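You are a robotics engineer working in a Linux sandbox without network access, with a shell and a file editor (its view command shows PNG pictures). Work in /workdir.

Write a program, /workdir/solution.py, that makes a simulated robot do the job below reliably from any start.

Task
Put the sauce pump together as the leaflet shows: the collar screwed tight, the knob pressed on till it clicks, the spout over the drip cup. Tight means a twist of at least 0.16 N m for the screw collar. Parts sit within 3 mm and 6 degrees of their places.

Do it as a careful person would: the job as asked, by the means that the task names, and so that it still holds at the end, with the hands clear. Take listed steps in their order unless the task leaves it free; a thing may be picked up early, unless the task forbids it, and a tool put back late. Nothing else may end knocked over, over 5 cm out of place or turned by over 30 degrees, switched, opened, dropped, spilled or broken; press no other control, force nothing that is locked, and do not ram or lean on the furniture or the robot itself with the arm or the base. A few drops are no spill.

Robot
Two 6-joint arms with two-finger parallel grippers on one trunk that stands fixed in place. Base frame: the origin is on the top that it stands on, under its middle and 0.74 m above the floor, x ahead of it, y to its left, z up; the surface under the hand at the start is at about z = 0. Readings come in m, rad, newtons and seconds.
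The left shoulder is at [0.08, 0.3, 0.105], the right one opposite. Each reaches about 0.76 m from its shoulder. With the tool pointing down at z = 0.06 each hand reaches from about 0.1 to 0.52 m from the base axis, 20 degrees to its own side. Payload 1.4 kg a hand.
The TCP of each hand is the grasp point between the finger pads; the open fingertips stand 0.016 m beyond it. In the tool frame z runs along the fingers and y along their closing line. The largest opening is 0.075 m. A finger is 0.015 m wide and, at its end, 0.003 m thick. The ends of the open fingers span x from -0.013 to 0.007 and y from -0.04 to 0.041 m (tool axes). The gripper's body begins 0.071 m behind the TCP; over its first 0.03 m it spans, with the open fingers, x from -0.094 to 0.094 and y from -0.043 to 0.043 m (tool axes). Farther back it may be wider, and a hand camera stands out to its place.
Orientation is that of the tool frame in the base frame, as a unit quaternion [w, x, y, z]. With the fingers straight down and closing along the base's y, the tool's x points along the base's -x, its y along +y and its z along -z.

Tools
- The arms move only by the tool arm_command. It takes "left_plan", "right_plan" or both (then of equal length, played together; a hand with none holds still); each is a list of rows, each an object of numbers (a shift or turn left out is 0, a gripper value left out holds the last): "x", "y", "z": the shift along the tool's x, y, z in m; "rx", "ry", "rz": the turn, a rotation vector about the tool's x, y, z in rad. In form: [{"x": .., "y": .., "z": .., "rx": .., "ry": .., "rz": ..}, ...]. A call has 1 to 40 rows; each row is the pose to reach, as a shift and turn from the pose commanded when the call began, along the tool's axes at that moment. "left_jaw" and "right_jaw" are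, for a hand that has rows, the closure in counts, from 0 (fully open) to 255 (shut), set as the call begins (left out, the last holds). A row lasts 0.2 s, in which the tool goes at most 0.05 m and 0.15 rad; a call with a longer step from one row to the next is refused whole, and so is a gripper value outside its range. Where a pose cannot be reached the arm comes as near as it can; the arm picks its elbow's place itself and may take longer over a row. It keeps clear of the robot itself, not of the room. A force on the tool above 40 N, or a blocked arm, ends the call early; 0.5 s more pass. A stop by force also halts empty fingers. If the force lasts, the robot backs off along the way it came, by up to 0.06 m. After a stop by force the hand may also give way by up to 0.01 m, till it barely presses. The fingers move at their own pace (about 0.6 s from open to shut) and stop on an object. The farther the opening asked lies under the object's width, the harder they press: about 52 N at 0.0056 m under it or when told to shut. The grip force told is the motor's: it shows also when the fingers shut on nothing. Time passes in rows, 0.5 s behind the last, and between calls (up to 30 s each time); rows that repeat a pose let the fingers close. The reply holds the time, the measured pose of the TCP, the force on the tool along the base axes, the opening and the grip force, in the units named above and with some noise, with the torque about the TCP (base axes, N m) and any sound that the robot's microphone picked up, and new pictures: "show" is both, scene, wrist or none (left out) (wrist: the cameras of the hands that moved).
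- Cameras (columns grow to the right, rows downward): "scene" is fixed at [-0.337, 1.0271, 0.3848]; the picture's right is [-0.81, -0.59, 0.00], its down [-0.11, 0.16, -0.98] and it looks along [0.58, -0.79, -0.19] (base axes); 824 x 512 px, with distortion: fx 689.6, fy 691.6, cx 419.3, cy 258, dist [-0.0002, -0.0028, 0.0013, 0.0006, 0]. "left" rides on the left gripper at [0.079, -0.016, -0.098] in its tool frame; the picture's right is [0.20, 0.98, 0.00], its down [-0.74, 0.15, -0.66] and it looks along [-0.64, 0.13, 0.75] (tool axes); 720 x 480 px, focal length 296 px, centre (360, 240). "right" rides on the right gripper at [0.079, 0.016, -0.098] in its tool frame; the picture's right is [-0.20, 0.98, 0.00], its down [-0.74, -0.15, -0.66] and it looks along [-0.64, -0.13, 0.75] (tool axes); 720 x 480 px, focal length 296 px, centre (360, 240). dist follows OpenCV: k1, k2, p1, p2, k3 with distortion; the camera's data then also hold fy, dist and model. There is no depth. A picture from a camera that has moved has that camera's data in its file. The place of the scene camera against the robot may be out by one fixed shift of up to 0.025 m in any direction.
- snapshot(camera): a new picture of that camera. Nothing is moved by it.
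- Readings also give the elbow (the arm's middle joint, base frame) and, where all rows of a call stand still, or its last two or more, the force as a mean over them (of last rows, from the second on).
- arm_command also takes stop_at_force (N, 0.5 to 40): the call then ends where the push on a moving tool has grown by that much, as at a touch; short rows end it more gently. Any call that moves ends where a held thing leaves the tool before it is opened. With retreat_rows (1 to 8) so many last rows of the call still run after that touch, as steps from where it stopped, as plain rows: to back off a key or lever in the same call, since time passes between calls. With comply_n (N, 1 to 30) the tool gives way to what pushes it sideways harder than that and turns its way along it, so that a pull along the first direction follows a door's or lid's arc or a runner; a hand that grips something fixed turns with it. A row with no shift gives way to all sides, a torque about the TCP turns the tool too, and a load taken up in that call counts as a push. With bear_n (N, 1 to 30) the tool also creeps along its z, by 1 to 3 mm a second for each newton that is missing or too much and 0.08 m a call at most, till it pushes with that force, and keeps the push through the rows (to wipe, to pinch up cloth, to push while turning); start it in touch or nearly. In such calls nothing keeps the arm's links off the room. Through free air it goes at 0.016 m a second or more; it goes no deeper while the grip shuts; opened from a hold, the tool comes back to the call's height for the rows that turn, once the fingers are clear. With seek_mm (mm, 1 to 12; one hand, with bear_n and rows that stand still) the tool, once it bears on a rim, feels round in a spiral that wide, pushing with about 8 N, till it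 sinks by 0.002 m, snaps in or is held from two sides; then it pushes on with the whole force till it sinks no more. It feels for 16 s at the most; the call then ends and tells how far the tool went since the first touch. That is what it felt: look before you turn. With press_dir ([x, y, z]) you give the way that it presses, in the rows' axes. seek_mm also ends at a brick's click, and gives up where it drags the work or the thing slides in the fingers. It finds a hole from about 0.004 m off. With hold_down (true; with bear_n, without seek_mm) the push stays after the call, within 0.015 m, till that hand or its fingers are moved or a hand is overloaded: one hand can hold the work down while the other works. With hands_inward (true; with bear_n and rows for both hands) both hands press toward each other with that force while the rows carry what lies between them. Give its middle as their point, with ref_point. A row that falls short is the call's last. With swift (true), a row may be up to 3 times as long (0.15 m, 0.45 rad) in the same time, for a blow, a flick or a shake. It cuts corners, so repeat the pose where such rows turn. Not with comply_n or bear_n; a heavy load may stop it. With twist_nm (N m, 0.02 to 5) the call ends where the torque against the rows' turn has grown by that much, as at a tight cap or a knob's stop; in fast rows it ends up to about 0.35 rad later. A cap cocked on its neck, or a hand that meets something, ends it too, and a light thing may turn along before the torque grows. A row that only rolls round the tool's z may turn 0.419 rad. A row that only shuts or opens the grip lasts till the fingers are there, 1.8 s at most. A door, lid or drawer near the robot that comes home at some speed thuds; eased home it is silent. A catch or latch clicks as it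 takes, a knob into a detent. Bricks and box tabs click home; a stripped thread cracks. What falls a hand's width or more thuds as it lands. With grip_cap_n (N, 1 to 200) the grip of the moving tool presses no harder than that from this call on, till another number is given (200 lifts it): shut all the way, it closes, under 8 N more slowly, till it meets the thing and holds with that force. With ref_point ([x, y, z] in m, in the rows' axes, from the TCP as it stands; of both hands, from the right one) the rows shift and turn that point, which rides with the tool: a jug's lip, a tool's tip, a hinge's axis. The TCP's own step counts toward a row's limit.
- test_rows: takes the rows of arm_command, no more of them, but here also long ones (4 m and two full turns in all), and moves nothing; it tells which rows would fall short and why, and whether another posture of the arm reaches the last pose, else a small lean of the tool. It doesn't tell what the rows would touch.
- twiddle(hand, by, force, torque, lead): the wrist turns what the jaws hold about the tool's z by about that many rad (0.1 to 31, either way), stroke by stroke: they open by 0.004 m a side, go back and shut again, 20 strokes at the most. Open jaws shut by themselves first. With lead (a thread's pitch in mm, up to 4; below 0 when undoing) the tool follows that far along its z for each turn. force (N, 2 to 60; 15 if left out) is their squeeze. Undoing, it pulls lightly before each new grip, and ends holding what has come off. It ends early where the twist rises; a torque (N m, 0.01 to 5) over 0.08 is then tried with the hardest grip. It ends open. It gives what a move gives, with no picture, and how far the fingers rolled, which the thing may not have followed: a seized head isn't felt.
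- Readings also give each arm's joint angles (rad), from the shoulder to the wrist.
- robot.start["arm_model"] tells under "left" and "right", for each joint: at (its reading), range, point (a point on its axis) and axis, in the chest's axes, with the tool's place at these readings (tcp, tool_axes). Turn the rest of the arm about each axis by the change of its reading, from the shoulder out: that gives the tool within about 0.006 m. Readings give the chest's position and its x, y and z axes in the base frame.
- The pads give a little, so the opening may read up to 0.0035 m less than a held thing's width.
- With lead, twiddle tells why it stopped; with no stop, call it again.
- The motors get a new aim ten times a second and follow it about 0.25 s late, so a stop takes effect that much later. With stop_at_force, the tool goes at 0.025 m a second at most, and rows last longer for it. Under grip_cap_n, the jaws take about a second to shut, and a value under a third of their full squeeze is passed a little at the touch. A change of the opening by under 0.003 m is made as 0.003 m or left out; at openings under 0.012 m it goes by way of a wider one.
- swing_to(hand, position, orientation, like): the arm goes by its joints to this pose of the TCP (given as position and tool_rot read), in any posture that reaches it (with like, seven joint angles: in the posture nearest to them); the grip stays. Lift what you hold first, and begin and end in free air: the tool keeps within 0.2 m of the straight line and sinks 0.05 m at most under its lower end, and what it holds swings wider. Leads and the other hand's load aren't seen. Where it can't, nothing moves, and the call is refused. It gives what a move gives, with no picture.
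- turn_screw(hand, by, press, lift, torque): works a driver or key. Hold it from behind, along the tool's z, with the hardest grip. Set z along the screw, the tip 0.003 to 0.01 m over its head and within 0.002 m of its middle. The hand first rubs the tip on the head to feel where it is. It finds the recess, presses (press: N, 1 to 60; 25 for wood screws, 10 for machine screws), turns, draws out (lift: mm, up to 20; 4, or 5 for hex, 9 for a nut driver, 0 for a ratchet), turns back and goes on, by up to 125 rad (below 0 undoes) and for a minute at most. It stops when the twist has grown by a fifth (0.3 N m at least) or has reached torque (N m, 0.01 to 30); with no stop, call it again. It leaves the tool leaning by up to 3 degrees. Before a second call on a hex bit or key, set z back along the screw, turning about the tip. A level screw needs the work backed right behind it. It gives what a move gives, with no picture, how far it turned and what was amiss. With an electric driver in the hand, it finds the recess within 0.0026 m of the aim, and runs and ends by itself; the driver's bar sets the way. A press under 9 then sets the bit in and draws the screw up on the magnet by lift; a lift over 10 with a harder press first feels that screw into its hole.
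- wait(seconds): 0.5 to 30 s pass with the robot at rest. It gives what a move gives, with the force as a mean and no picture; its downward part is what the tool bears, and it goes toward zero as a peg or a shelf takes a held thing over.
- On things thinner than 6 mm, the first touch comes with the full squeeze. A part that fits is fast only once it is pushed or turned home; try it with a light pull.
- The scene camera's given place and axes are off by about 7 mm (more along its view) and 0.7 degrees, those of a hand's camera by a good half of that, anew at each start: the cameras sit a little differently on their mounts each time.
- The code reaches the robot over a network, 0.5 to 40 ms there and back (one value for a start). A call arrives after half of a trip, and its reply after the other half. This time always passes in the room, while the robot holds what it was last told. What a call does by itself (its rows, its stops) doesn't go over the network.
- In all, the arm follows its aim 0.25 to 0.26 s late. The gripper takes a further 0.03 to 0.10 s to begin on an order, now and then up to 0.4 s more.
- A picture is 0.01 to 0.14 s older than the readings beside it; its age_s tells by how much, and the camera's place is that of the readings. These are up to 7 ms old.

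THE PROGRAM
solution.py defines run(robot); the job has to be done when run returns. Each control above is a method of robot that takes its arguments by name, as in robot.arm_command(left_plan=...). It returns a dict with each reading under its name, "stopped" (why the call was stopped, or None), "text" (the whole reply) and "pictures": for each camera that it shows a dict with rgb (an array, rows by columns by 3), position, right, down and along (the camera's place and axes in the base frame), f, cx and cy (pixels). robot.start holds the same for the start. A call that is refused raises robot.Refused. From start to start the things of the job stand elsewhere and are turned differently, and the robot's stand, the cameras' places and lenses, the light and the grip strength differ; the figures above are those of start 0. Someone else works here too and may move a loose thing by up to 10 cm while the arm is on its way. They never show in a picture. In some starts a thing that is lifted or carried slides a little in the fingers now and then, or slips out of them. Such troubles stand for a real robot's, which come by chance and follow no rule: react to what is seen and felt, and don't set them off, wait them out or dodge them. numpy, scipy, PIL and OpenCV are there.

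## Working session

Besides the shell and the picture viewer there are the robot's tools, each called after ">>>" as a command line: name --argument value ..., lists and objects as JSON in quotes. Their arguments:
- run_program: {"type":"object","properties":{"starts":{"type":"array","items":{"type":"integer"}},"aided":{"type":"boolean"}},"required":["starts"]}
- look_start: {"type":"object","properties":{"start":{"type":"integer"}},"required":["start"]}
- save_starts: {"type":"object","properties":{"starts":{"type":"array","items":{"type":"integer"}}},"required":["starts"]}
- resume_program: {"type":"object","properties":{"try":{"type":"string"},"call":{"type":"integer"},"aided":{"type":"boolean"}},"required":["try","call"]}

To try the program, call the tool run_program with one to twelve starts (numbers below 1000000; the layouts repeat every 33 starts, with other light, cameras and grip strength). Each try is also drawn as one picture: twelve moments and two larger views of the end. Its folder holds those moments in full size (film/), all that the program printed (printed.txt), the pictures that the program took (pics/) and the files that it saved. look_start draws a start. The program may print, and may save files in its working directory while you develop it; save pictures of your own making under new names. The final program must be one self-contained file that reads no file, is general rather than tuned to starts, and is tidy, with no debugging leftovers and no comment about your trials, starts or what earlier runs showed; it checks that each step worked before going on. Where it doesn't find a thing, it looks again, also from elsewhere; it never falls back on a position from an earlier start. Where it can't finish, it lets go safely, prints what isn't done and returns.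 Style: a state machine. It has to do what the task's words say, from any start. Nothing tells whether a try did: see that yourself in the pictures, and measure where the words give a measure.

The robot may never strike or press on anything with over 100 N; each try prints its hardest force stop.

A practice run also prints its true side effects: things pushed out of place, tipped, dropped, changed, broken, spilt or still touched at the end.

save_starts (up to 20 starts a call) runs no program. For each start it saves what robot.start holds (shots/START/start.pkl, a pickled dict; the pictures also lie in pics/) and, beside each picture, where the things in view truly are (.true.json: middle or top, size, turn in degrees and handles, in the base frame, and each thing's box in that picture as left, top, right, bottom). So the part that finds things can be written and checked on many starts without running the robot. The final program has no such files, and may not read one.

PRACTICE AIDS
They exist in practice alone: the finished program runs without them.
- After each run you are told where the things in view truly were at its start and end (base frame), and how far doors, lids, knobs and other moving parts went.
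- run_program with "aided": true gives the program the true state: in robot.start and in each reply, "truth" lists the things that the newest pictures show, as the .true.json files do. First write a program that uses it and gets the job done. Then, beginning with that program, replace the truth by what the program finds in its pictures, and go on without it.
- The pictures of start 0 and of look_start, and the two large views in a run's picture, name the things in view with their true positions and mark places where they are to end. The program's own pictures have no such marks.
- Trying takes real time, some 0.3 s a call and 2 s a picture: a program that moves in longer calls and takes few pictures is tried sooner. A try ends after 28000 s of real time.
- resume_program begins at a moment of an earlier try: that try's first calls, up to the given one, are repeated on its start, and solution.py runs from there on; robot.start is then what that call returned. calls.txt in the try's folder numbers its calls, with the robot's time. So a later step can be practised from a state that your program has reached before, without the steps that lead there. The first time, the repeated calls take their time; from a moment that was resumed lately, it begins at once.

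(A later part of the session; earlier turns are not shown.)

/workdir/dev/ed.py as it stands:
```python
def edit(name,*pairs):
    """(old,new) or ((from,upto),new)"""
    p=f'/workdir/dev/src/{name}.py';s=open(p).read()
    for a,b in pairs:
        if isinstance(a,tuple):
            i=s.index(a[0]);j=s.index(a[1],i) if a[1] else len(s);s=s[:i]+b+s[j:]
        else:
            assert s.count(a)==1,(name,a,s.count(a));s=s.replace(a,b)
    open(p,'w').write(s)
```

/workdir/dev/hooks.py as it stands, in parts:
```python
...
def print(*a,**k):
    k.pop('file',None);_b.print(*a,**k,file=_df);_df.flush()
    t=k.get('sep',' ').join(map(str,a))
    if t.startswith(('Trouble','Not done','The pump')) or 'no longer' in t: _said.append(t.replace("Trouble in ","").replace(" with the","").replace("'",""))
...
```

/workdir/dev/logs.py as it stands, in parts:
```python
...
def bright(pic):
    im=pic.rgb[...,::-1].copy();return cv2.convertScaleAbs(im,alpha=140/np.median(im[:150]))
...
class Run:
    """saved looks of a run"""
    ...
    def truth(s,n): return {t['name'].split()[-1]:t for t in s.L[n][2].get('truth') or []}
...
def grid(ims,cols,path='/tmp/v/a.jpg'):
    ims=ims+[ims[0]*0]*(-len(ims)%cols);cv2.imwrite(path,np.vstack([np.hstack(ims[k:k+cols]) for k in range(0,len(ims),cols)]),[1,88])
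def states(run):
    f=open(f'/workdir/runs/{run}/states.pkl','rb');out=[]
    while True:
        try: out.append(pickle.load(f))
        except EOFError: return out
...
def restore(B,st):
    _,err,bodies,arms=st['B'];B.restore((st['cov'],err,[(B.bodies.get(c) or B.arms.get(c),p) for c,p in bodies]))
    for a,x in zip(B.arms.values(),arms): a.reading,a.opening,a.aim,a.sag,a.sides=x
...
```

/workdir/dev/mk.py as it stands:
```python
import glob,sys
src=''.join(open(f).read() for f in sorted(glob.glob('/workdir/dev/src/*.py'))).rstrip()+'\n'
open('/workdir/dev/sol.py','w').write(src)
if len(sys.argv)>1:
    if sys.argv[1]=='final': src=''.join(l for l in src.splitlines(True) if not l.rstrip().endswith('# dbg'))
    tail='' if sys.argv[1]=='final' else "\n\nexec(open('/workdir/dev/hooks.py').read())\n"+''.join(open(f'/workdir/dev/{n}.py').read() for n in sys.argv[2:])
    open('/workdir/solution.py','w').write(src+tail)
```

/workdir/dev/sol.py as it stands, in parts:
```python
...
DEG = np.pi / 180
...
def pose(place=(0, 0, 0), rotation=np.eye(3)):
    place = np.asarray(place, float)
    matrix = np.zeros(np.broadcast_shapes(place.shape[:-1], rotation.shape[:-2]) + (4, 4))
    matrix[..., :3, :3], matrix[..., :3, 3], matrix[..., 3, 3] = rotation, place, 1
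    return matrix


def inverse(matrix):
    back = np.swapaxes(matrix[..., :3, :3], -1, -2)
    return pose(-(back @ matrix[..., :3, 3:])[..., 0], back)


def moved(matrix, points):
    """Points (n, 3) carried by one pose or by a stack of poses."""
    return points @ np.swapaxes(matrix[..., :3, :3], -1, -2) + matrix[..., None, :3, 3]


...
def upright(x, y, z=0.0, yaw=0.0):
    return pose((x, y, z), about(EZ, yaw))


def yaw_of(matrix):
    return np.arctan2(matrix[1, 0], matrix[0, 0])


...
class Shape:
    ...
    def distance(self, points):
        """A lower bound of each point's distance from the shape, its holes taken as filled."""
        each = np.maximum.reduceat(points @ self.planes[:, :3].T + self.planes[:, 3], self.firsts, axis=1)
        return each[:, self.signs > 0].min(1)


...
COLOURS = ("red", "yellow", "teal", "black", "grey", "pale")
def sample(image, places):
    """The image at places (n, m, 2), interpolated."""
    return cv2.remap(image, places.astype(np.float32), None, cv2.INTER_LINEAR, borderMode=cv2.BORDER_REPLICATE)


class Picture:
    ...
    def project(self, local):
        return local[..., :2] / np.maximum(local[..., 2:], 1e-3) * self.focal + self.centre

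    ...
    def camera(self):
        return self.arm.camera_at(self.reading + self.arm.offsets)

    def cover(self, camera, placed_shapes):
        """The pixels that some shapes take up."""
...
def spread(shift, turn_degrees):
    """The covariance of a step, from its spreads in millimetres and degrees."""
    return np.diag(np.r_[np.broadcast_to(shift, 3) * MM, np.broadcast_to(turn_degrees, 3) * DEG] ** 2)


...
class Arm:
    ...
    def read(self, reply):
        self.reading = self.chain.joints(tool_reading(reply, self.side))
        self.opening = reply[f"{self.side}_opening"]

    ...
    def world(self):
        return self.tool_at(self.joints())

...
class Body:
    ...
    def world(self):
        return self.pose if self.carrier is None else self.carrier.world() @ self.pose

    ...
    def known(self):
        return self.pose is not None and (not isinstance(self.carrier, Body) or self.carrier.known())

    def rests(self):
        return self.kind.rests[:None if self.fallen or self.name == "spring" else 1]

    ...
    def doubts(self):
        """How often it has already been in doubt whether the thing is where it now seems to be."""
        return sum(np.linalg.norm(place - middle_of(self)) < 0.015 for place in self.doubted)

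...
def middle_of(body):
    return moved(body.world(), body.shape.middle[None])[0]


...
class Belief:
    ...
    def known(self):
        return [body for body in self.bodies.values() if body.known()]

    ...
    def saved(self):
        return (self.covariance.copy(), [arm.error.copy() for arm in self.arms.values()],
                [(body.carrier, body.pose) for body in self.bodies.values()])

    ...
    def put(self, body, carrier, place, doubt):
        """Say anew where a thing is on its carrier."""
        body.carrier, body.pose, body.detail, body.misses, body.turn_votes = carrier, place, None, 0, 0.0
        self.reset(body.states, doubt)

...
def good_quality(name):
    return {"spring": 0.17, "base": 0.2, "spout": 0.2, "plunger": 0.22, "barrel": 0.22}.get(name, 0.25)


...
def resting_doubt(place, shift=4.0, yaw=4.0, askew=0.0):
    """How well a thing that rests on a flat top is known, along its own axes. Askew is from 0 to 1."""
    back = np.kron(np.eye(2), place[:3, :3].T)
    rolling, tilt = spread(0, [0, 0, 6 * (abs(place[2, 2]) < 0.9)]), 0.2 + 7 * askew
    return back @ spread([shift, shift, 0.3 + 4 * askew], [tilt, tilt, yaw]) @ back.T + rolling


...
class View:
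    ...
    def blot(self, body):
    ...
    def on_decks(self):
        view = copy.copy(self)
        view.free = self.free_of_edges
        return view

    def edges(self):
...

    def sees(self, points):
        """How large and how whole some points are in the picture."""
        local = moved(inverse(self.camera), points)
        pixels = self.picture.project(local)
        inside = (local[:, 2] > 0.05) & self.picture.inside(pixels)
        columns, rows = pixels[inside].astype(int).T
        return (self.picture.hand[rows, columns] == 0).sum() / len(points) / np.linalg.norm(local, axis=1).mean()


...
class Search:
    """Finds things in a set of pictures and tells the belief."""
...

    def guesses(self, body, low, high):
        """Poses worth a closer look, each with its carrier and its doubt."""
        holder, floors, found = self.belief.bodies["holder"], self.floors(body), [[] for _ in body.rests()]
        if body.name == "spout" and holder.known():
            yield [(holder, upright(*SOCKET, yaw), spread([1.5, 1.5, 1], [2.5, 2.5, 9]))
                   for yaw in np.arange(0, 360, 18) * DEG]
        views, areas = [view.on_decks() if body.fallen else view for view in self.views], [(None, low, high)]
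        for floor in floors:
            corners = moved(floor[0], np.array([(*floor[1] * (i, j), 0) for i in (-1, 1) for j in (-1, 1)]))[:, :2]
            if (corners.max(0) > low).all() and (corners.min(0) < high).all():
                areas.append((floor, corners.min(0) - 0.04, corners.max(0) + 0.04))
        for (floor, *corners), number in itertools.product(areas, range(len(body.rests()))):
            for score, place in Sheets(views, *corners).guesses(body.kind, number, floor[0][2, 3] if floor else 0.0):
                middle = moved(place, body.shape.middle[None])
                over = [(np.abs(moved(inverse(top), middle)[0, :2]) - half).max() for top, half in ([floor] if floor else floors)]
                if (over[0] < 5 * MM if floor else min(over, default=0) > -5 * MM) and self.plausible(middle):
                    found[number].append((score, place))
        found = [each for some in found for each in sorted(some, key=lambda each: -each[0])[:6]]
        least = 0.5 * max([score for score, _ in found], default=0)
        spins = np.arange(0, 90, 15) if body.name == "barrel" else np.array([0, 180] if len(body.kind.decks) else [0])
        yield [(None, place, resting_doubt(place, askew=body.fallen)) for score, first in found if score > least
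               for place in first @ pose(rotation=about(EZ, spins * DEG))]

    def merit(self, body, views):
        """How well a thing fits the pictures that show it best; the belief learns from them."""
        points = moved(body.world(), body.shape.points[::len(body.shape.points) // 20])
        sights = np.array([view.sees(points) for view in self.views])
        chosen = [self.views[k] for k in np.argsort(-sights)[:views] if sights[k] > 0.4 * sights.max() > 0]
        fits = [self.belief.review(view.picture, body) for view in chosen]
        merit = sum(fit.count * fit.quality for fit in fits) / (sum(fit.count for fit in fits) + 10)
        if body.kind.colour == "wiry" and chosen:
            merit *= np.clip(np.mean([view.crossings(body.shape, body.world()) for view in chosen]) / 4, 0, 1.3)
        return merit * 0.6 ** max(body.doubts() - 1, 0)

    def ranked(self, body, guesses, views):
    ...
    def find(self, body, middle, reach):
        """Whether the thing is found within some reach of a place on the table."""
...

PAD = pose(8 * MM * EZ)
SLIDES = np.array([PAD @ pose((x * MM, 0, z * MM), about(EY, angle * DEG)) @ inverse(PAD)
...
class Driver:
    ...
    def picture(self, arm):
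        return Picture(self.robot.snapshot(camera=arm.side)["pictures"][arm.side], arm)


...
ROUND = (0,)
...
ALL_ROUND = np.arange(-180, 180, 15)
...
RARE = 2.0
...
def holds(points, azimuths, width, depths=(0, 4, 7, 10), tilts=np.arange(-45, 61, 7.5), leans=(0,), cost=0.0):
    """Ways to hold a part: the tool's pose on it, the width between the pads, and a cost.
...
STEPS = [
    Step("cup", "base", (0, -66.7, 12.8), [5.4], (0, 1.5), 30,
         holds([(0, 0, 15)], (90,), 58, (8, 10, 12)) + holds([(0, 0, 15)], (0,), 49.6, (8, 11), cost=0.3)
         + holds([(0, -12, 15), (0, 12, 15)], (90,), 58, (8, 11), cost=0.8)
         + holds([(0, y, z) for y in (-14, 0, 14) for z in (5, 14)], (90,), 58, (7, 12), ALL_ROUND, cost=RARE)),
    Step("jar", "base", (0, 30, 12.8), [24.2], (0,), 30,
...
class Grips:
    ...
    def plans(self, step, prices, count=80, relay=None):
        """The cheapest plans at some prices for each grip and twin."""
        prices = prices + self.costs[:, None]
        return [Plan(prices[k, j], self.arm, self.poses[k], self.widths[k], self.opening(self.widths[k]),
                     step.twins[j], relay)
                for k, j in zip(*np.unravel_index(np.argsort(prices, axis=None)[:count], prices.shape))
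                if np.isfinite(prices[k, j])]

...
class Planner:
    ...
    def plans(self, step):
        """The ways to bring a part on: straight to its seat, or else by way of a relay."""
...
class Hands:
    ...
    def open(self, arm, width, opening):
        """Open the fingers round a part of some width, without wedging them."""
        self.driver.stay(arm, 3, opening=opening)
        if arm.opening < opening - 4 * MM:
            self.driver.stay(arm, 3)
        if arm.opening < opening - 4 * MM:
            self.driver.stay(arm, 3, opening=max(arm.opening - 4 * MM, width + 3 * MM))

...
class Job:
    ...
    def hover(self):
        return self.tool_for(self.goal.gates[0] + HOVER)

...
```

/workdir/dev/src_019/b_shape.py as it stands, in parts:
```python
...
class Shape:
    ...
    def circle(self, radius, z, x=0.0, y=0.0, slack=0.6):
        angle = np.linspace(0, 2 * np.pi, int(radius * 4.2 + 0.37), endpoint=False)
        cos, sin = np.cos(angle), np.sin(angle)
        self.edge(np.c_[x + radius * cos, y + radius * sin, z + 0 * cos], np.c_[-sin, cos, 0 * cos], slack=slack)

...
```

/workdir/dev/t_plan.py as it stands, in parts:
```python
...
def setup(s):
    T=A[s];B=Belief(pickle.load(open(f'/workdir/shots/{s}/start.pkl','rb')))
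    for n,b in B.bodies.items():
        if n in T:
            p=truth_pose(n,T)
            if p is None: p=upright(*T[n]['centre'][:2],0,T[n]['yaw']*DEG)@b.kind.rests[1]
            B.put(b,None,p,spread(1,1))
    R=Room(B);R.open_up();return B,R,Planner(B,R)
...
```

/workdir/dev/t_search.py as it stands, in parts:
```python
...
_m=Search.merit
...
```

```bash
cd /workdir/dev; cat > t_fall.py <<'EOF'
from t_plan import *
only=os.environ.get('ONLY')
for s in map(int,sys.argv[1:]):
    rng=np.random.default_rng(s);B,R,P=setup(s);out=[];t=time.time()
    if not B.bodies['base'].known(): continue
    for st in STEPS:
        b=B.bodies[st.name]
        if b.known() and len(b.kind.rests)>1 and (st.name!='spout' or B.bodies['holder'].known()):
            at=b.world()[:2,3];at=at+(B.bodies['base'].world()[:2,3]-at)*rng.uniform(0,.7)
            for k in range(50):
                r=rng.integers(1,len(b.kind.rests));p=upright(*(at+rng.normal(size=2)*.05),0,rng.uniform(0,6.3))@b.kind.rests[r]
                pts=moved(p,b.shape.points[::10])
                if min(o.shape.distance(moved(inverse(o.world()),pts)).min() for o in B.known() if o is not b)>.005: break
            B.put(b,None,p,spread(1,1));b.fallen=True;txt=st.name[:3]+str(r);t1=time.time()
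            for k in range(5 if not only or st.name in only else 0):
                pl=sorted(P.plans(st),key=lambda p:p.cost)
                if not pl: txt+=' NONE(%.2f,%.2f)'%tuple(b.world()[:2,3]);break
                p=pl[0];txt+=' %s%.0f'%(p.arm.side[0],p.cost)
                if p.relay is None: break
                txt+='>%.1f'%p.relay[2,2];B.put(b,None,p.relay,spread(1,1))
            out.append(txt+' %ds'%(time.time()-t1))
        B.put(b,B.bodies[st.carrier],st.seat,spread(1,1))
    print(s,' | '.join(out),flush=True)
EOF
export OMP_NUM_THREADS=1; (python t_fall.py 0 1 2 3 4 5 > /tmp/a.txt & python t_fall.py 7 8 9 10 11 12 > /tmp/b.txt; wait); cat /tmp/a.txt /tmp/b.txt
```

```text
0 cup1 l12>0.0 r5 3s | bar1 l3 0s | spr1 r3 3s | plu1 r7 5s | col2 r10>0.0 l2 5s | rin1 r6 2s | kno3 NONE(0.25,-0.07) 0s | spo2 r8>0.1 l4 1s
1 cup2 r20>-1.0 r15>0.0 l7 5s | bar1 l6 2s | spr1 l4 5s | plu1 l9 5s | col2 l10>0.0 l2 5s | rin1 r3 1s | kno1 r1 0s | spo1 r8>1.0 r2 1s
2 cup1 NONE(0.01,0.00) 0s | bar1 l3 0s | spr1 r5 9s | plu1 r5 9s | col1 r3 0s | rin1 r5 3s | kno3 NONE(0.16,-0.20) 0s | spo2 r6 1s
3 cup1 l8>0.0 l3 1s | bar1 NONE(0.02,0.34) 0s | spr1 r3 3s | plu1 l5 10s | col1 l5 2s | rin1 l3 1s | kno1 r6 1s | spo1 r8>0.1 l4 1s
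4 cup2 l20>-1.0 l19>0.0 r7>1.0 r1 6s | bar1 l9>0.1 l3 2s | spr1 r3 3s | plu1 r6 6s | col2 l10>0.0 l3 7s | rin1 r5 3s | kno3 NONE(0.38,-0.30) 0s | spo1 r7 1s
5 cup2 r11>0.0 r3 2s | bar1 l3 0s | spr1 r5 8s | plu1 r5 4s | col1 l3 0s | rin1 r4 0s | kno3 NONE(0.51,-0.33) 0s | spo2 NONE(0.56,-0.31) 0s
7 cup1 l15>0.0 l6>1.0 l1 2s | bar1 l3 0s | spr1 l4 2s | plu1 l5 7s | col2 r10>0.0 l3 6s | rin1 l3 0s | kno1 NONE(0.08,-0.01) 0s | spo2 r11>0.1 r5 2s
8 cup1 l7>1.0 l1 2s | bar1 l8>0.1 l3 3s | spr1 r6 8s | plu1 r7 5s | col1 r3 0s | rin1 r5 2s | kno1 r5 1s | spo1 r8>0.1 r4 2s
9 cup2 r24>0.0 l10>1.0 r4 3s | bar1 r4 2s | spr1 r6>0.0 r3 5s | plu1 r8 6s | col1 r7>0.0 r2 2s | rin1 r3 0s | kno2 r2 0s | spo1 r9>0.1 l5 2s
10 cup1 l10>0.0 r4 1s | bar1 l3 0s | spr1 l3 4s | plu1 r7 8s | col2 r11>0.0 l2 6s | rin1 r5 5s | kno2 l4 0s | spo1 r5 1s
11 cup2 r13>0.0 l4 2s | bar1 r4 0s | spr1 r4 9s | plu1 r5 5s | col1 r6 5s | rin1 r3 1s | kno2 r2 0s | spo1 r6 1s
12 cup2 l21>-1.0 l19>0.0 l7>1.0 l0 4s | bar1 l8>0.1 l3 1s | spr1 r5 7s | plu1 r5 6s | col2 l10>0.0 r3 5s | rin1 r6 3s | kno3 NONE(0.18,0.06) 0s | spo2 r10>1.0 l4 1s
```

```bash
cd /workdir/dev; cat > x.py <<'EOF'
from ed import edit
edit('i_planner',
('''+ holds([(0, 0, 18.5)], ROUND, 39.6, (6, 12), ALL_ROUND, cost=RARE),''','''+ holds([(0, 0, 18)], ROUND, 39.6, (6, 12), ALL_ROUND, cost=RARE)
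         + holds([(0, 0, 4.5)], ROUND, 23.8, (10, 12.5), ALL_ROUND, cost=RARE),'''),
('ALL_ROUND = np.arange(-180, 180, 15)','ALL_ROUND = np.arange(-180, 180, 7.5)'),
('(6, 12), np.arange(-180, 180, 7.5), cost','(6, 12), ALL_ROUND, cost'),
)
EOF
python x.py; python mk.py; export OMP_NUM_THREADS=1 ONLY=knob,cup; (python t_fall.py 0 1 2 3 4 5 > /tmp/a.txt & python t_fall.py 7 8 9 10 11 12 > /tmp/b.txt; wait); cat /tmp/a.txt /tmp/b.txt | cut -d'|' -f1,7; cat t_search.py; cat smoke.py
```

```text
0 cup1 l11>0.0 r5 4s | kno3 r9>0.0 l2 5s 
1 cup2 l19>0.0 l7 4s | kno1 r1 0s 
2 cup1 NONE(0.01,0.00) 0s | kno3 r9>0.0 l2 5s 
3 cup1 l8>0.0 l3 1s | kno1 r6 1s 
4 cup2 r18>0.0 l6>1.0 l1 5s | kno3 r10>0.0 l2 4s 
5 cup2 r10>0.0 r3 2s | kno3 r10>0.0 l2 4s 
7 cup1 l15>0.0 l6>1.0 l1 3s | kno1 r11>0.4 l1 1s 
8 cup1 l7>1.0 l1 2s | kno1 r5 1s 
9 cup2 r24>0.0 l12>1.0 r7 5s | kno2 r2 0s 
10 cup1 l9>0.0 r4 2s | kno2 l4 0s 
11 cup2 r13>0.0 l4 2s | kno2 r2 0s 
12 cup2 l20>-1.0 l18>0.0 l7>1.0 l0 5s | kno3 r10>0.0 l2 5s 
from logs import *
import resource
def err(n,b,T):
    p=truth_pose(n,T);w=b.world()
    if p is None: return np.r_[(moved(w,b.shape.middle[None])[0]-T[n]['centre'])*1e3,0]
    return np.r_[(w-p)[:3,3]*1e3,wrapped(yaw_of(w)-yaw_of(p),b.kind.period)/DEG if b.kind.period else 0]
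_m=Search.merit
def merit(s,b,v):
    r=_m(s,b,v);s.last=r;return r
Search.merit=merit
if __name__=='__main__':
  for s in sys.argv[1:]:
    B,P,T=load(s if '_' in s else f'014_start{s}');B.calibrate(P);t0=time.time()
    S=Search(B,P);out=[]
    for n,b in B.bodies.items():
        S.last=0;ok=S.find(b,*((B.bodies['base'].world()[:2,3],.55) if B.bodies['base'].known() else (np.zeros(2),1)))
        e=err(n,b,T) if ok and n in T else np.zeros(4)
        out.append('%s %d%s'%(n[:3],100*S.last,' MISSING' if not ok else '' if np.abs(e).max()<6 else ' BAD%s'%e.round()))
    print(s,'%.0fs'%(time.time()-t0),' '.join(out),flush=True)
import pickle,runpy,os,sys
os.makedirs('/tmp/smoke',exist_ok=True);os.chdir('/tmp/smoke')
class Done(BaseException): pass
class R:
    start=pickle.load(open('/workdir/shots/3/start.pkl','rb'))
    class Refused(Exception): pass
    def __getattr__(s,n): raise Done
try: runpy.run_path('/workdir/solution.py')['run'](R())
except Done: print('smoke ok')
```

```bash
cd /workdir/dev; for s in 1 4 6; do grep -n -A3 "slipped\|left the\|not on its seat" ../runs/023_start$s/dbg.txt | cut -c1-150 | head -8; grep -n "find_again\|survey\|found" ../runs/023_start$s/dbg.txt | cut -c1-100 | head -12; done; grep -n "survey\|choose" ../runs/023_start2/dbg.txt | head -5; cat t_s2.py
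```

```text
15:Trouble in 'carry' with the cup: stopped in row 17 (right hand): the held thing left the tool; the commanded pose is now the measured one
16-128 #95 take_up
17-128 #96 back_away
18-133 #99 resume
2:6 #4 survey
19:133 #99 find_again
20:154 #117 survey
25:202 #166 survey
30:280 #244 survey
35:326 #298 survey
40:395 #367 survey
301:Trouble in 'carry' with the plunger: stopped in row 7 (right hand): the held thing left the tool; the commanded pose is now the measured one
302-732 #479 take_up
303-733 #480 back_away
304-738 #483 resume
2:6 #4 survey
305:738 #483 find_again
306:  found plunger [-20.93 105.12   8.83] [ 0.97  0.21 -0.1 ]
310:764 #502 survey
315:828 #564 survey
320:906 #642 survey
325:956 #696 survey
2:6 #4 survey
100:294 #214 find_again
101:  found lid [44.33 87.97  7.04] [-0. -0.  1.]
2:6 #4 survey
5:81 #82 choose
6:Trouble in 'choose' with the cup: no hand can bring it in
7:81 #82 survey
10:162 #136 choose
from logs import *
from t_search import err
for run in sys.argv[1:]:
    R=Run(run);st=states(run)[0];ns,P=survey_pics(R,st['n']);B=R.B;restore(B,st);b=B.bodies['spring'];T={}
    for n in range(st['n']):
        for k,t in R.truth(n).items(): T.setdefault(k,t)
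    b.pose=None;S=Search(B,P);t0=time.time();ok=S.find(b,B.bodies['base'].world()[:2,3],.55)
    print(run,len(P),ok,round(S.last,2),err('spring',b,T) if ok else '','%.0fs'%(time.time()-t0),flush=True)
```

```bash
cd /workdir/dev; cat > t_s3.py <<'EOF'
"""RUN:part:from:upto[:fallen]"""
from logs import *
import t_search
for a in sys.argv[1:]:
    run,name,n0,n1,*fallen=a.split(':');R=Run(run);ns=[n for n in sorted(R.looks) if int(n0)<=n<=int(n1)];P=[R.at(n,True)[1] for n in ns];B=R.B;T={}
    if int(n0)==0: restore(B,states(run)[0])
    else: place=None
    for n in range(int(n0),int(n1)+1): T.update(R.truth(n))
    b=B.bodies[name];place=middle_of(R.at(ns[0])[0].bodies[name])[:2] if int(n0) else B.bodies['base'].world()[:2,3]
    if int(n0): R.at(ns[-1],True)
    b.pose=None;b.carrier=None;b.fallen=bool(fallen);S=Search(B,P);t0=time.time();S.last=0;ok=S.find(b,place,.2 if int(n0) else .55)
    print(a,len(P),ok,round(S.last,2),(middle_of(b)*1e3,b.world()[:3,2]) if ok else '',[np.array(T[name]['centre'])*1e3,T[name]['tilt']] if name in T else '','%.0fs'%(time.time()-t0),flush=True)
EOF
export OMP_NUM_THREADS=1; grep -n "find_again\|found\|survey" ../runs/023_start6/dbg.txt | tail -8; (python t_s3.py 023_start1:cup:99:117:f 023_start4:plunger:483:501:f 023_start2:cup:0:82 023_start1:cup:0:60 > /tmp/a.txt 2>&1 & python t_search.py 5 8 28 > /tmp/b.txt 2>&1; wait); cat /tmp/a.txt /tmp/b.txt
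```

```text
2:6 #4 survey
100:294 #214 find_again
101:  found lid [44.33 87.97  7.04] [-0. -0.  1.]
023_start1:cup:99:117:f 6 True 0.38 (array([274.73, 176.18,  26.5 ]), array([-0.09,  0.02, -1.  ])) [array([235., -13.,  29.]), 0] 2s
023_start4:plunger:483:501:f 5 True 0.41 (array([399.98,  37.73,   8.85]), array([ 0.97,  0.21, -0.1 ])) [array([397.,  36.,   9.]), 96] 1s
023_start2:cup:0:82 26 True 0.39 (array([-18.64, 142.98,   9.9 ]), array([ 0., -0.,  1.])) [array([-19., 144.,  10.]), 0] 2s
023_start1:cup:0:60 18 True 0.37 (array([94.16, 69.56, 10.05]), array([-0., -0.,  1.])) [array([94., 72., 10.]), 0] 1s
5 27s hol 44 lid 44 bas 33 lea 42 BAD[ 8. -2. -0. -1.] kno 45 rin 58 bal 61 cup 45 col 43 jar 49 spo 38 bar 35 BAD[  2.   2.  -0. -17.] plu 55 spr 63
8 27s hol 44 lid 52 bas 38 lea 40 kno 43 rin 59 bal 53 cup 48 col 51 jar 53 spo 40 bar 41 plu 58 spr 60
28 29s hol 41 lid 53 bas 37 lea 42 BAD[ 8.  7. -0.  1.] kno 45 rin 56 BAD[ 7. -1. -0.  0.] bal 52 cup 45 col 43 jar 49 spo 38 BAD[ 7. -1. -1. -0.] bar 34 BAD[ -1.   2.  -0. -28.] plu 58 spr 37 BAD[ 7.  2. -0.  0.]
```

```bash
cd /workdir/dev; cat > t_v.py <<'EOF'
from logs import *
R=Run('023_start1');ns=[n for n in sorted(R.looks) if 99<=n<=117];ims=[]
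B=R.at(ns[0])[0];print(middle_of(B.bodies['cup']),{b.name:middle_of(b).round(3).tolist() for b in B.known()})
for n in ns:
    B,pic,w=R.at(n,True);im=bright(pic);cam=pic.camera()
    for p,c in (((.2747,.176,.0265),(0,0,255)),((.235,-.013,.029),(0,255,0))):
        x=pic.project(moved(inverse(cam),np.array([p])))[0];cv2.circle(im,tuple(x.astype(int)),30,c,2)
    ims.append(cv2.resize(im,None,fx=.7,fy=.7))
grid(ims,3)
EOF
python t_v.py
```

```text
[ 0.25 -0.    0.09] {'holder': [0.404, -0.19, 0.029], 'lid': [0.288, 0.206, 0.007], 'base': [0.31, 0.012, 0.018], 'leaflet': [0.604, 0.05, 0.133], 'knob': [0.076, -0.087, 0.014], 'ring': [0.313, -0.206, 0.007], 'ball': [0.481, -0.015, 0.008], 'cup': [0.247, -0.004, 0.086], 'collar': [0.382, 0.173, 0.009], 'jar': [0.227, 0.427, 0.05], 'spout': [0.396, -0.268, 0.075], 'barrel': [0.177, 0.26, 0.052], 'plunger': [0.14, -0.208, 0.043], 'spring': [0.159, -0.05, 0.031]}
```

View /tmp/v/a.jpg

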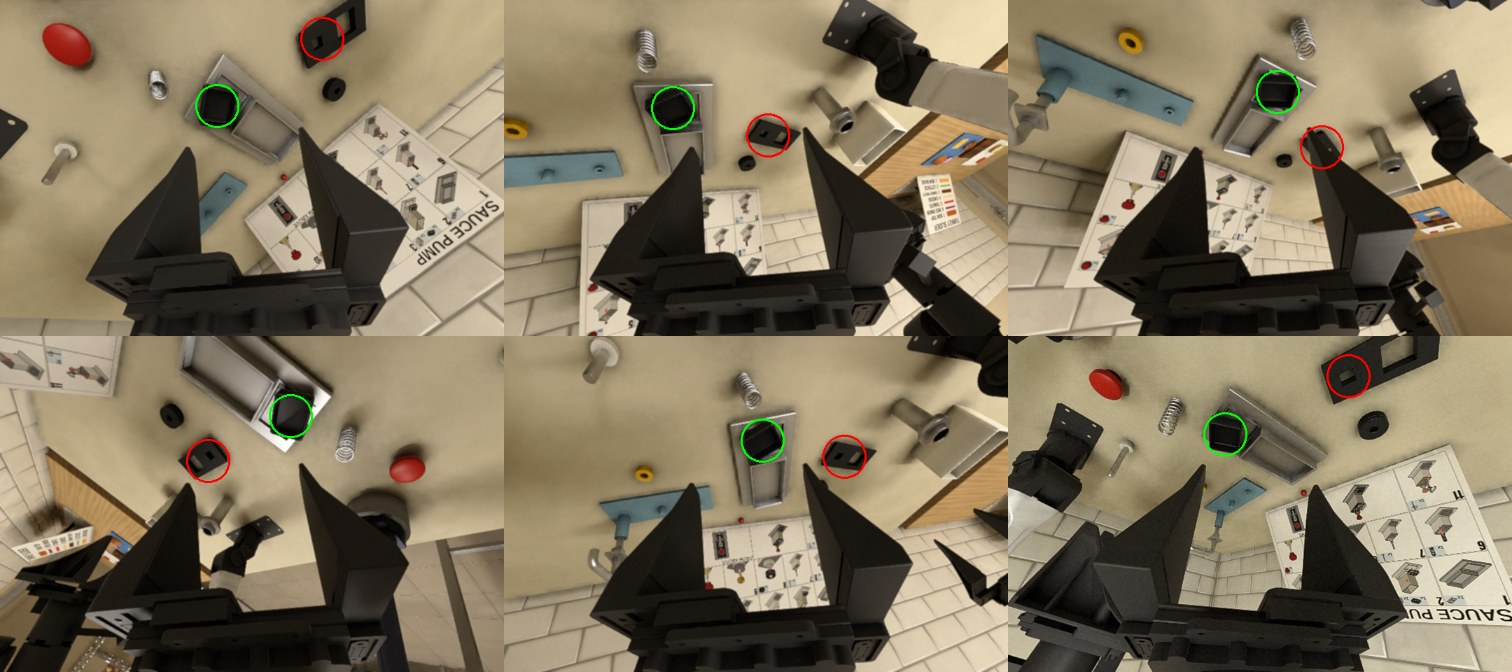

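```bash
cd /workdir/dev; cat >> t_s3.py <<'EOF'
EOF
python - <<'EOF'
s=open('/workdir/dev/t_s3.py').read().replace('for a in sys.argv','''_r=Search.ranked
def ranked(s,b,g,v):
    g,m=_r(s,b,g,v)
    if os.environ.get('V'):
        for (c,p,d),x in list(zip(g,m))[:12]: print('   ',v,'%.2f'%x,moved(p,b.shape.middle[None])[0]*1e3,'up %.1f yaw %.0f'%(p[2,2],yaw_of(p)/DEG))
    return g,m
Search.ranked=ranked
for a in sys.argv''').replace("T[name]['tilt']]","T[name]['tilt'],T[name]['yaw']]");open('/workdir/dev/t_s3.py','w').write(s)
EOF
V=1 python t_s3.py 023_start1:cup:99:117:f
```

```text
    2 0.41 [278.07 170.91  23.69] up -1.0 yaw -99
    2 0.39 [239.83  -9.14  21.6 ] up 1.0 yaw 117
    2 0.39 [272.07 173.91  38.69] up 0.0 yaw -111
    2 0.36 [242.83 -15.14  21.6 ] up -1.0 yaw -63
    2 0.36 [240.58 -13.8   27.26] up -1.0 yaw -63
    2 0.34 [237.58 -13.8   27.26] up 1.0 yaw 117
    2 0.30 [278.07 170.91  23.69] up 1.0 yaw 81
    2 0.23 [234.58 -10.8   42.26] up 0.0 yaw -74
    2 0.17 [  88.74 -186.29   24.8 ] up 0.0 yaw -92
    2 0.12 [ 76.74 176.71  24.8 ] up 0.0 yaw -83
    2 0.10 [236.83  -9.14  36.6 ] up 0.0 yaw 102
    6 0.38 [278.07 170.91  23.69] up -1.0 yaw -99
    6 0.37 [278.07 170.91  23.69] up -1.0 yaw -99
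    6 0.32 [272.07 173.91  38.69] up 0.0 yaw -111
    6 0.31 [239.83  -9.14  21.6 ] up 1.0 yaw 117
    6 0.26 [272.07 173.91  38.69] up 0.0 yaw -111
    6 0.26 [239.83  -9.14  21.6 ] up 1.0 yaw 117
023_start1:cup:99:117:f 6 True 0.38 (array([274.73, 176.18,  26.5 ]), array([-0.09,  0.02, -1.  ])) [array([235., -13.,  29.]), 0, 127.0] 3s
```

```bash
cd /workdir/dev; sed -n 1,33p src/d_picture.py; sed -n 50,122p src/d_picture.py
```

```text
# ---------------------------------------------------------------------------
# Pictures and the edges in them.
# ---------------------------------------------------------------------------

OPPONENTS = np.array([[0.3, 0.5, 0.2], [1.2, 0.6, -1.8], [1.2, -1.2, 0.0]], np.float32)
COLOURS = ("red", "yellow", "teal", "black", "grey", "pale")


def sample(image, places):
    """The image at places (n, m, 2), interpolated."""
    return cv2.remap(image, places.astype(np.float32), None, cv2.INTER_LINEAR, borderMode=cv2.BORDER_REPLICATE)


class Picture:
    """One picture of a hand's camera, with the readings of its moment."""

    def __init__(self, data, arm):
        self.rgb = np.ascontiguousarray(data["rgb"][..., :3])
        self.focal = float(data["f"])
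        self.centre = np.array([data["cx"], data["cy"]], float) - 0.5
        self.size = np.array(self.rgb.shape[1::-1])
        self.arm, self.opening = arm, arm.opening
        self.reading = arm.chain.joints(camera_pose(data) @ inverse(arm.mount))

    def project(self, local):
        return local[..., :2] / np.maximum(local[..., 2:], 1e-3) * self.focal + self.centre

    def inside(self, pixels, border=3):
        return ((pixels >= border) & (pixels <= self.size - 1 - border)).all(-1)

    def camera(self):
        return self.arm.camera_at(self.reading + self.arm.offsets)


    @functools.lru_cache(maxsize=2)
    def gradients(self):
        """The gradients of the light's strength and colour, in units of the picture's own grain."""
        level = np.maximum(np.median(self.rgb[:180:4, ::4].reshape(-1, 3), axis=0), 30).astype(np.float32)
        tones = cv2.transform((self.rgb / level) ** 2, OPPONENTS)
        fine = np.dstack([cv2.GaussianBlur(tones[..., c], (0, 0), blur) for c, blur in enumerate((0.6, 1.0, 1.0))])
        fine -= cv2.GaussianBlur(tones, (0, 0), 3.5)
        around = 3.2 * np.sqrt(cv2.blur(cv2.blur(tones[..., :1], (15, 15)), (15, 15))[..., None].clip(0) + 0.05)
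        gx, gy = (cv2.Scharr(fine, -1, dx, 1 - dx, scale=1 / 32) / around for dx in (1, 0))
        grain = np.percentile(np.abs(gx[:180:2, ::3]).reshape(-1, 3), 35, axis=0) * 2.2
        grain = np.maximum(np.maximum(grain, 0.7 * grain[0]), 0.0012).astype(np.float32)
        return gx / grain, gy / grain

    def peaks(self, pixels, normals, reach):
        """The edges that cross each normal within reach: offsets and beliefs, both (n, m)."""
        offsets = np.arange(-reach - 1, reach + 1.01, 0.5)
        along = normals[:, None, ::-1] * [1, -1]
        places = pixels[:, None] + offsets[:, None] * normals[:, None]
        gx, gy = (sum(sample(g, places + k * along) for k in (-1.3, 0, 1.3)) / 3 for g in self.gradients())
        nx, ny = normals.astype(np.float32).T[..., None, None]
        across = np.linalg.norm(gx * nx + gy * ny, axis=2)
        askew = np.linalg.norm(gx * ny - gy * nx, axis=2)
        across = cv2.GaussianBlur(across, (3, 1), 0)
        before, here, after = across[:, :-2], across[:, 1:-1], across[:, 2:]
        strongest = cv2.dilate(across, np.ones((1, 11), np.uint8))[:, 1:-1] + 1e-6
        belief = here ** 4 / (here ** 4 + 3.0 ** 4) * np.minimum(1.6 * here / strongest, 1) ** 2
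        belief *= (here > before) & (here >= after) & (askew[:, 1:-1] < 0.55 * here + 0.8)
        refined = 0.25 * (before - after) / np.minimum(before - 2 * here + after, -1e-6)
        best = np.argsort(-belief, axis=1)[:, :max(4, int(reach * 0.7))]
        return (np.take_along_axis(offsets[1:-1] + refined.clip(-0.5, 0.5), best, 1),
                np.take_along_axis(belief, best, 1))

    def edge_pixels(self):
        """The pixels that lie on edges, and the edges' directions there."""
        gx, gy = self.gradients()
        cos = cv2.GaussianBlur((gx ** 2 - gy ** 2).sum(2), (0, 0), 0.8)
        sin = cv2.GaussianBlur(2 * (gx * gy).sum(2), (0, 0), 0.8)
        size, angle = np.sqrt(np.hypot(cos, sin)) * 50, np.arctan2(sin, cos) / 2
        dx, dy = (np.clip(size * f(angle), -3e4, 3e4).astype(np.int16) for f in (np.cos, np.sin))
        edges = cv2.Canny(dx, dy, 110, 190, L2gradient=True) * (self.hand == 0)
        _, labels, stats, _ = cv2.connectedComponentsWithStats(edges)
        rows, columns = np.nonzero((edges > 0) & (stats[labels, cv2.CC_STAT_AREA] >= 6))
        return np.c_[columns, rows], np.c_[-np.sin(angle[rows, columns]), np.cos(angle[rows, columns])]

    def colours(self):
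        """Each pixel's number in COLOURS, judged against the picture's light parts."""
        logs = np.log(cv2.blur(self.rgb, (3, 3)).astype(np.float32) + 6)
        tones = cv2.transform(logs, np.float32([[0.3, 0.5, 0.2], [1, -1, 0], [0, 1, -1]]))
        some = tones[::6, ::6][self.hand[::6, ::6] == 0]
        light, red, yellow = cv2.split(tones - np.median(some[some[:, 0] >= np.percentile(some[:, 0], 40)], axis=0))
        tests = [red > 0.5, yellow > 0.7, (red < -0.13) & (light > -1.3), light < -0.95, light < -0.17]
        return np.select(tests, range(len(tests)), len(tests)).astype(np.uint8)

    def features(self):
        """Distinct spots outside the hand: their rays in the camera's frame and their descriptors."""
        grey = cv2.cvtColor(self.rgb, cv2.COLOR_RGB2GRAY)
        grey = cv2.convertScaleAbs(grey, alpha=130 / max(np.median(grey[:150]), 1))
        free = (cv2.dilate(self.hand, np.ones((17, 17), np.uint8)) == 0).astype(np.uint8)
        spots, looks = cv2.SIFT_create(900, contrastThreshold=0.015).detectAndCompute(grey, free)
        if not spots:
            return np.zeros((0, 3)), np.zeros((0, 128), np.float32)
        flat = (np.array([spot.pt for spot in spots]) - 0.25 - self.centre) / self.focal
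        return unit(np.c_[flat, np.ones(len(flat))]), np.sqrt(looks / looks.sum(1, keepdims=True))


def camera_pose(data):
    axes = np.array([data["right"], data["down"], data["along"]], float).T
    return pose(data["position"], turn(turn_vector(axes)))
```

```bash
cd /workdir/dev; cat > x.py <<'EOF'
from ed import edit
edit('d_picture',
('        self.arm, self.opening = arm, arm.opening\n','        self.arm, self.opening, self.unexplained = arm, arm.opening, None\n'),
('''        refined = 0.25''','''        if self.unexplained is not None:
            belief *= 0.3 + 0.7 * sample(self.unexplained, places[:, 1:-1])
        refined = 0.25'''))
edit('f_search',
('''        view = copy.copy(self)
        view.free = self.free_of_edges
''','''        view = copy.copy(self)
        view.free, view.picture = self.free_of_edges, copy.copy(self.picture)
        view.picture.unexplained = cv2.dilate(view.free, np.ones((3, 3), np.uint8))
'''),
('    def guesses(self, body, low, high):','    def guesses(self, body, views, low, high):'),
('        views, areas = [view.on_decks() if body.fallen else view for view in self.views], [(None, low, high)]\n','        areas = [(None, low, high)]\n'),
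(('    def merit(self, body, views)','        fits = '),'''    def merit(self, body, views, count):
        """How well a thing fits the pictures that show it best; the belief learns from them."""
        points = moved(body.world(), body.shape.points[::len(body.shape.points) // 20])
        sights = np.array([view.sees(points) for view in views])
        chosen = [views[k] for k in np.argsort(-sights)[:count] if sights[k] > 0.4 * sights.max() > 0]
'''),
('        return merit * 0.6 ** max(body.doubts() - 1, 0)\n','        return merit * 0.6 ** max(body.doubts() - 1, 0) * (0.88 if body.world()[2, 2] < -0.9 else 1)\n'),
(('    def ranked(','PAD = pose'),'''    def ranked(self, body, guesses, views, count):
        """Some guesses, the best first, each after its merit and its fitted pose."""
        before, found = self.belief.saved(), []
        for guess in guesses:
            self.belief.put(body, *guess)
            found.append((self.merit(body, views, count), body.pose, guess))
            self.belief.restore(before)
        return sorted(found, key=lambda each: -each[0])

    def find(self, body, middle, reach):
        """Whether the thing is found within some reach of a place on the table."""
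        low = np.maximum(middle - reach, (-0.2 if body.fallen else -0.08, -0.85))
        views = [view.on_decks() if body.fallen else view for view in self.views]
        body.carrier = body.pose = None
        for guesses in self.guesses(body, views, low, np.minimum(middle + reach, (0.8, 0.85))):
            best = self.ranked(body, guesses, views, 2)[:4 if body.fallen else 3]
            guesses = [guess for _, _, guess in best]
            if body.fallen and all(carrier is None for carrier, _, _ in guesses):
                guesses = [(None, place, resting_doubt(place, 4, 8, askew))
                           for _, fitted, guess in best for place, askew in ((guess[1], 0), (fitted, 1))]
            for merit, _, guess in self.ranked(body, guesses, views, 6)[:1]:
                if merit > good_quality(body.name) * (0.85 if body.fallen else 1):
                    self.belief.put(body, *guess)
                    self.merit(body, views, 8)
                    for view in self.views:
                        view.camera = view.picture.camera()
                        view.blot(body)
                    return True
        return False


'''),
('resting_doubt(place, askew=body.fallen))','resting_doubt(place, 4, 4 + 4 * body.fallen, body.fallen))'),
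)
EOF
python x.py; python mk.py; python - <<'EOF'
s=open('/workdir/dev/t_s3.py').read();i=s.index('def ranked');j=s.index('Search.ranked=')
s=s[:i]+'''def ranked(s,b,g,v,c):
    f=_r(s,b,g,v,c)
    if os.environ.get('V'):
        for x,p,g in f[:10]: print('   ',c,'%.2f'%x,moved(p,b.shape.middle[None])[0]*1e3,'up %.2f yaw %.0f'%(p[2,2],yaw_of(p)/DEG))
    return f
'''+s[j:];open('/workdir/dev/t_s3.py','w').write(s)
s=open('/workdir/dev/t_search.py').read().replace('merit(s,b,v)','merit(s,b,v,c)').replace('_m(s,b,v)','_m(s,b,v,c)');open('/workdir/dev/t_search.py','w').write(s)
EOF
V=1 python t_s3.py 023_start1:cup:99:117:f 023_start4:plunger:483:501:f
```

```text
    2 0.28 [234.06 -13.11  32.68] up -1.00 yaw -54
    2 0.26 [237.5  -14.07  27.49] up -1.00 yaw -54
    2 0.25 [234.31 -14.28  31.39] up 0.99 yaw 126
    2 0.24 [267.95 169.26  35.66] up -0.24 yaw -101
    2 0.22 [233.89  -9.37  15.86] up 0.99 yaw 126
    2 0.20 [277.87 173.91  14.6 ] up -0.99 yaw -97
    2 0.17 [278.07 170.91  23.69] up 1.00 yaw 81
    2 0.16 [  88.74 -186.29   24.8 ] up 0.00 yaw -92
    2 0.15 [234.58 -10.8   42.26] up 0.00 yaw -74
    2 0.14 [236.83  -9.14  36.6 ] up 0.00 yaw 102
    6 0.24 [235.63 -14.77  29.67] up 1.00 yaw 127
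    6 0.23 [236.56 -15.06  27.39] up -1.00 yaw -53
    6 0.22 [236.24 -14.57  29.91] up -1.00 yaw -53
    6 0.22 [236.54 -15.9   27.28] up 1.00 yaw 126
    6 0.20 [237.54 -16.32  21.83] up -1.00 yaw -54
    6 0.18 [233.77 -13.31  34.58] up -0.97 yaw -55
    6 0.15 [266.68 167.82  35.77] up -0.24 yaw -100
    6 0.13 [270.09 167.75  38.64] up -0.00 yaw -101
023_start1:cup:99:117:f 6 True 0.24 (array([235.63, -14.77,  29.67]), array([-0.06, -0.03,  1.  ])) [array([235., -13.,  29.]), 0, 127.0] 3s
    2 0.41 [400.16  37.94   0.42] up -0.22 yaw -78
    2 0.27 [ 314.08 -128.19   11.1 ] up -0.04 yaw -145
    2 0.25 [ 305.72 -117.56   14.63] up 0.00 yaw 34
    2 0.24 [ 331.86 -150.74   21.35] up -0.02 yaw -145
    2 0.22 [ 337.57 -165.96   13.44] up 0.00 yaw -146
    6 0.37 [400.27  38.92   4.16] up -0.16 yaw -78
    6 0.37 [399.9   38.18   8.87] up -0.10 yaw -78
    6 0.29 [ 308.03 -115.77    6.16] up -0.09 yaw 32
    6 0.27 [ 316.79 -128.72    7.35] up -0.01 yaw -146
    6 0.26 [ 315.22 -127.26    8.86] up -0.10 yaw -145
    6 0.24 [ 307.25 -116.71   16.54] up -0.10 yaw 33
    6 0.20 [ 330.73 -152.21   15.13] up -0.01 yaw -146
    6 0.20 [ 335.06 -146.43   16.69] up -0.10 yaw -142
023_start4:plunger:483:501:f 5 True 0.37 (array([400.27,  38.92,   4.16]), array([ 0.96,  0.21, -0.16])) [array([397.,  36.,   9.]), 96, -81.0] 2s
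```

```bash
cd /workdir/dev; cat > x.py <<'EOF'
from ed import edit
edit('f_search',
('''        return merit * 0.6 ** max(body.doubts() - 1, 0) * (0.88 if body.world()[2, 2] < -0.9 else 1)
''','''        elif body.fallen and chosen:
            merit *= 1 - np.mean([view.miscoloured(body) for view in chosen])
        return merit * 0.6 ** max(body.doubts() - 1, 0) * (0.8 if body.world()[2, 2] < -0.9 else 1)
'''),
('''    def sees(self, points):''','''    def miscoloured(self, body):
        """The share of a thing's place in the picture that shows a bright colour which is not its own."""
        colours = self.picture.colours[self.picture.cover(self.camera, [(body.shape, body.world())]) > 0]
        return ((colours < 3) & (colours != COLOURS.index(body.kind.colour))).sum() / (len(colours) + 1)

    def sees(self, points):'''),
('''            found.append((self.merit(body, views, count), body.pose, guess))
''','''            merit, corners = self.merit(body, views, count), np.concatenate(body.shape.hulls)
            sunk = moved(guess[1], corners)[:, 2].min() - moved(body.pose, corners)[:, 2].min()
            found.append((merit * (1 - min(25 * max(sunk, -sunk / 4), 0.2)), body.pose, guess))
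'''),
)
EOF
python x.py; python mk.py; V=1 python t_s3.py 023_start1:cup:99:117:f 023_start4:plunger:483:501:f | grep -v "^    2"
```

```text
    6 0.24 [235.63 -14.77  29.67] up 1.00 yaw 127
    6 0.22 [236.54 -15.9   27.28] up 1.00 yaw 126
    6 0.21 [236.56 -15.06  27.39] up -1.00 yaw -53
    6 0.20 [236.24 -14.57  29.91] up -1.00 yaw -53
    6 0.18 [237.54 -16.32  21.83] up -1.00 yaw -54
    6 0.15 [233.77 -13.31  34.58] up -0.97 yaw -55
    6 0.15 [266.68 167.82  35.77] up -0.24 yaw -100
    6 0.13 [270.09 167.75  38.64] up -0.00 yaw -101
023_start1:cup:99:117:f 6 True 0.24 (array([235.63, -14.77,  29.67]), array([-0.06, -0.03,  1.  ])) [array([235., -13.,  29.]), 0, 127.0] 3s
    6 0.37 [399.9   38.18   8.87] up -0.10 yaw -78
    6 0.36 [400.27  38.92   4.16] up -0.16 yaw -78
    6 0.18 [ 335.06 -146.43   16.69] up -0.10 yaw -142
    6 0.12 [ 315.22 -127.26    8.86] up -0.10 yaw -145
    6 0.12 [ 316.79 -128.72    7.35] up -0.01 yaw -146
    6 0.12 [ 338.93 -161.76    8.92] up -0.10 yaw -144
    6 0.12 [ 339.52 -166.15   12.51] up 0.00 yaw -146
    6 0.10 [ 330.73 -152.21   15.13] up -0.01 yaw -146
023_start4:plunger:483:501:f 5 True 0.37 (array([399.9 ,  38.18,   8.87]), array([ 0.97,  0.21, -0.1 ])) [array([397.,  36.,   9.]), 96, -81.0] 2s
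```

```bash
cd /workdir/dev; cat > x.py <<'EOF'
from ed import edit
edit('f_search',
('''"""Some guesses, the best first, each after its merit and its fitted pose."""''','''"""Some guesses with their merits, the best first; those lose that sink into their floor or hover."""'''),
('''max(sunk, -sunk / 4), 0.2)), body.pose, guess))''','''max(sunk, -sunk / 4), 0.2)), guess))'''),
(('            best = self.ranked(body, guesses, views, 2)','                if merit > good'),'''            guesses = [guess for _, guess in self.ranked(body, guesses, views, 2)[:4 if body.fallen else 3]]
            guesses += [(None, place, resting_doubt(place, 4, 8)) for on, place, _ in guesses if body.fallen and not on]
            for merit, guess in self.ranked(body, guesses, views, 6)[:1]:
'''),
)
EOF
python x.py; python mk.py; sed -i 's/for x,p,g in f\[:10\]: print/for x,(_,p,_) in f[:10]: print/' t_s3.py; V=1 python t_s3.py 023_start1:cup:99:117:f 023_start4:plunger:483:501:f | grep -v "^    2"
```

```text
    6 0.22 [237.58 -13.8   27.26] up 1.00 yaw 117
    6 0.21 [237.58 -13.8   27.26] up 1.00 yaw 117
    6 0.21 [240.58 -13.8   27.26] up -1.00 yaw -63
    6 0.20 [240.58 -13.8   27.26] up -1.00 yaw -63
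    6 0.19 [242.83 -15.14  21.6 ] up -1.00 yaw -63
    6 0.18 [242.83 -15.14  21.6 ] up -1.00 yaw -63
    6 0.13 [272.07 173.91  38.69] up 0.00 yaw -111
    6 0.12 [272.07 173.91  38.69] up 0.00 yaw -111
023_start1:cup:99:117:f 6 True 0.22 (array([236.54, -15.9 ,  27.28]), array([ 0., -0.,  1.])) [array([235., -13.,  29.]), 0, 127.0] 3s
    6 0.37 [400.65  35.69   8.92] up -0.10 yaw -78
    6 0.28 [400.65  35.69   8.92] up -0.10 yaw -78
    6 0.18 [ 329.74 -149.06   16.68] up -0.10 yaw -149
    6 0.17 [ 329.74 -149.06   16.68] up -0.10 yaw -149
    6 0.12 [ 316.65 -129.31    8.92] up -0.10 yaw -141
    6 0.12 [ 340.65 -162.31    8.92] up -0.10 yaw -141
    6 0.12 [ 340.65 -162.31    8.92] up -0.10 yaw -141
    6 0.10 [ 316.65 -129.31    8.92] up -0.10 yaw -141
023_start4:plunger:483:501:f 5 True 0.37 (array([399.9 ,  38.18,   8.87]), array([ 0.97,  0.21, -0.1 ])) [array([397.,  36.,   9.]), 96, -81.0] 2s
```

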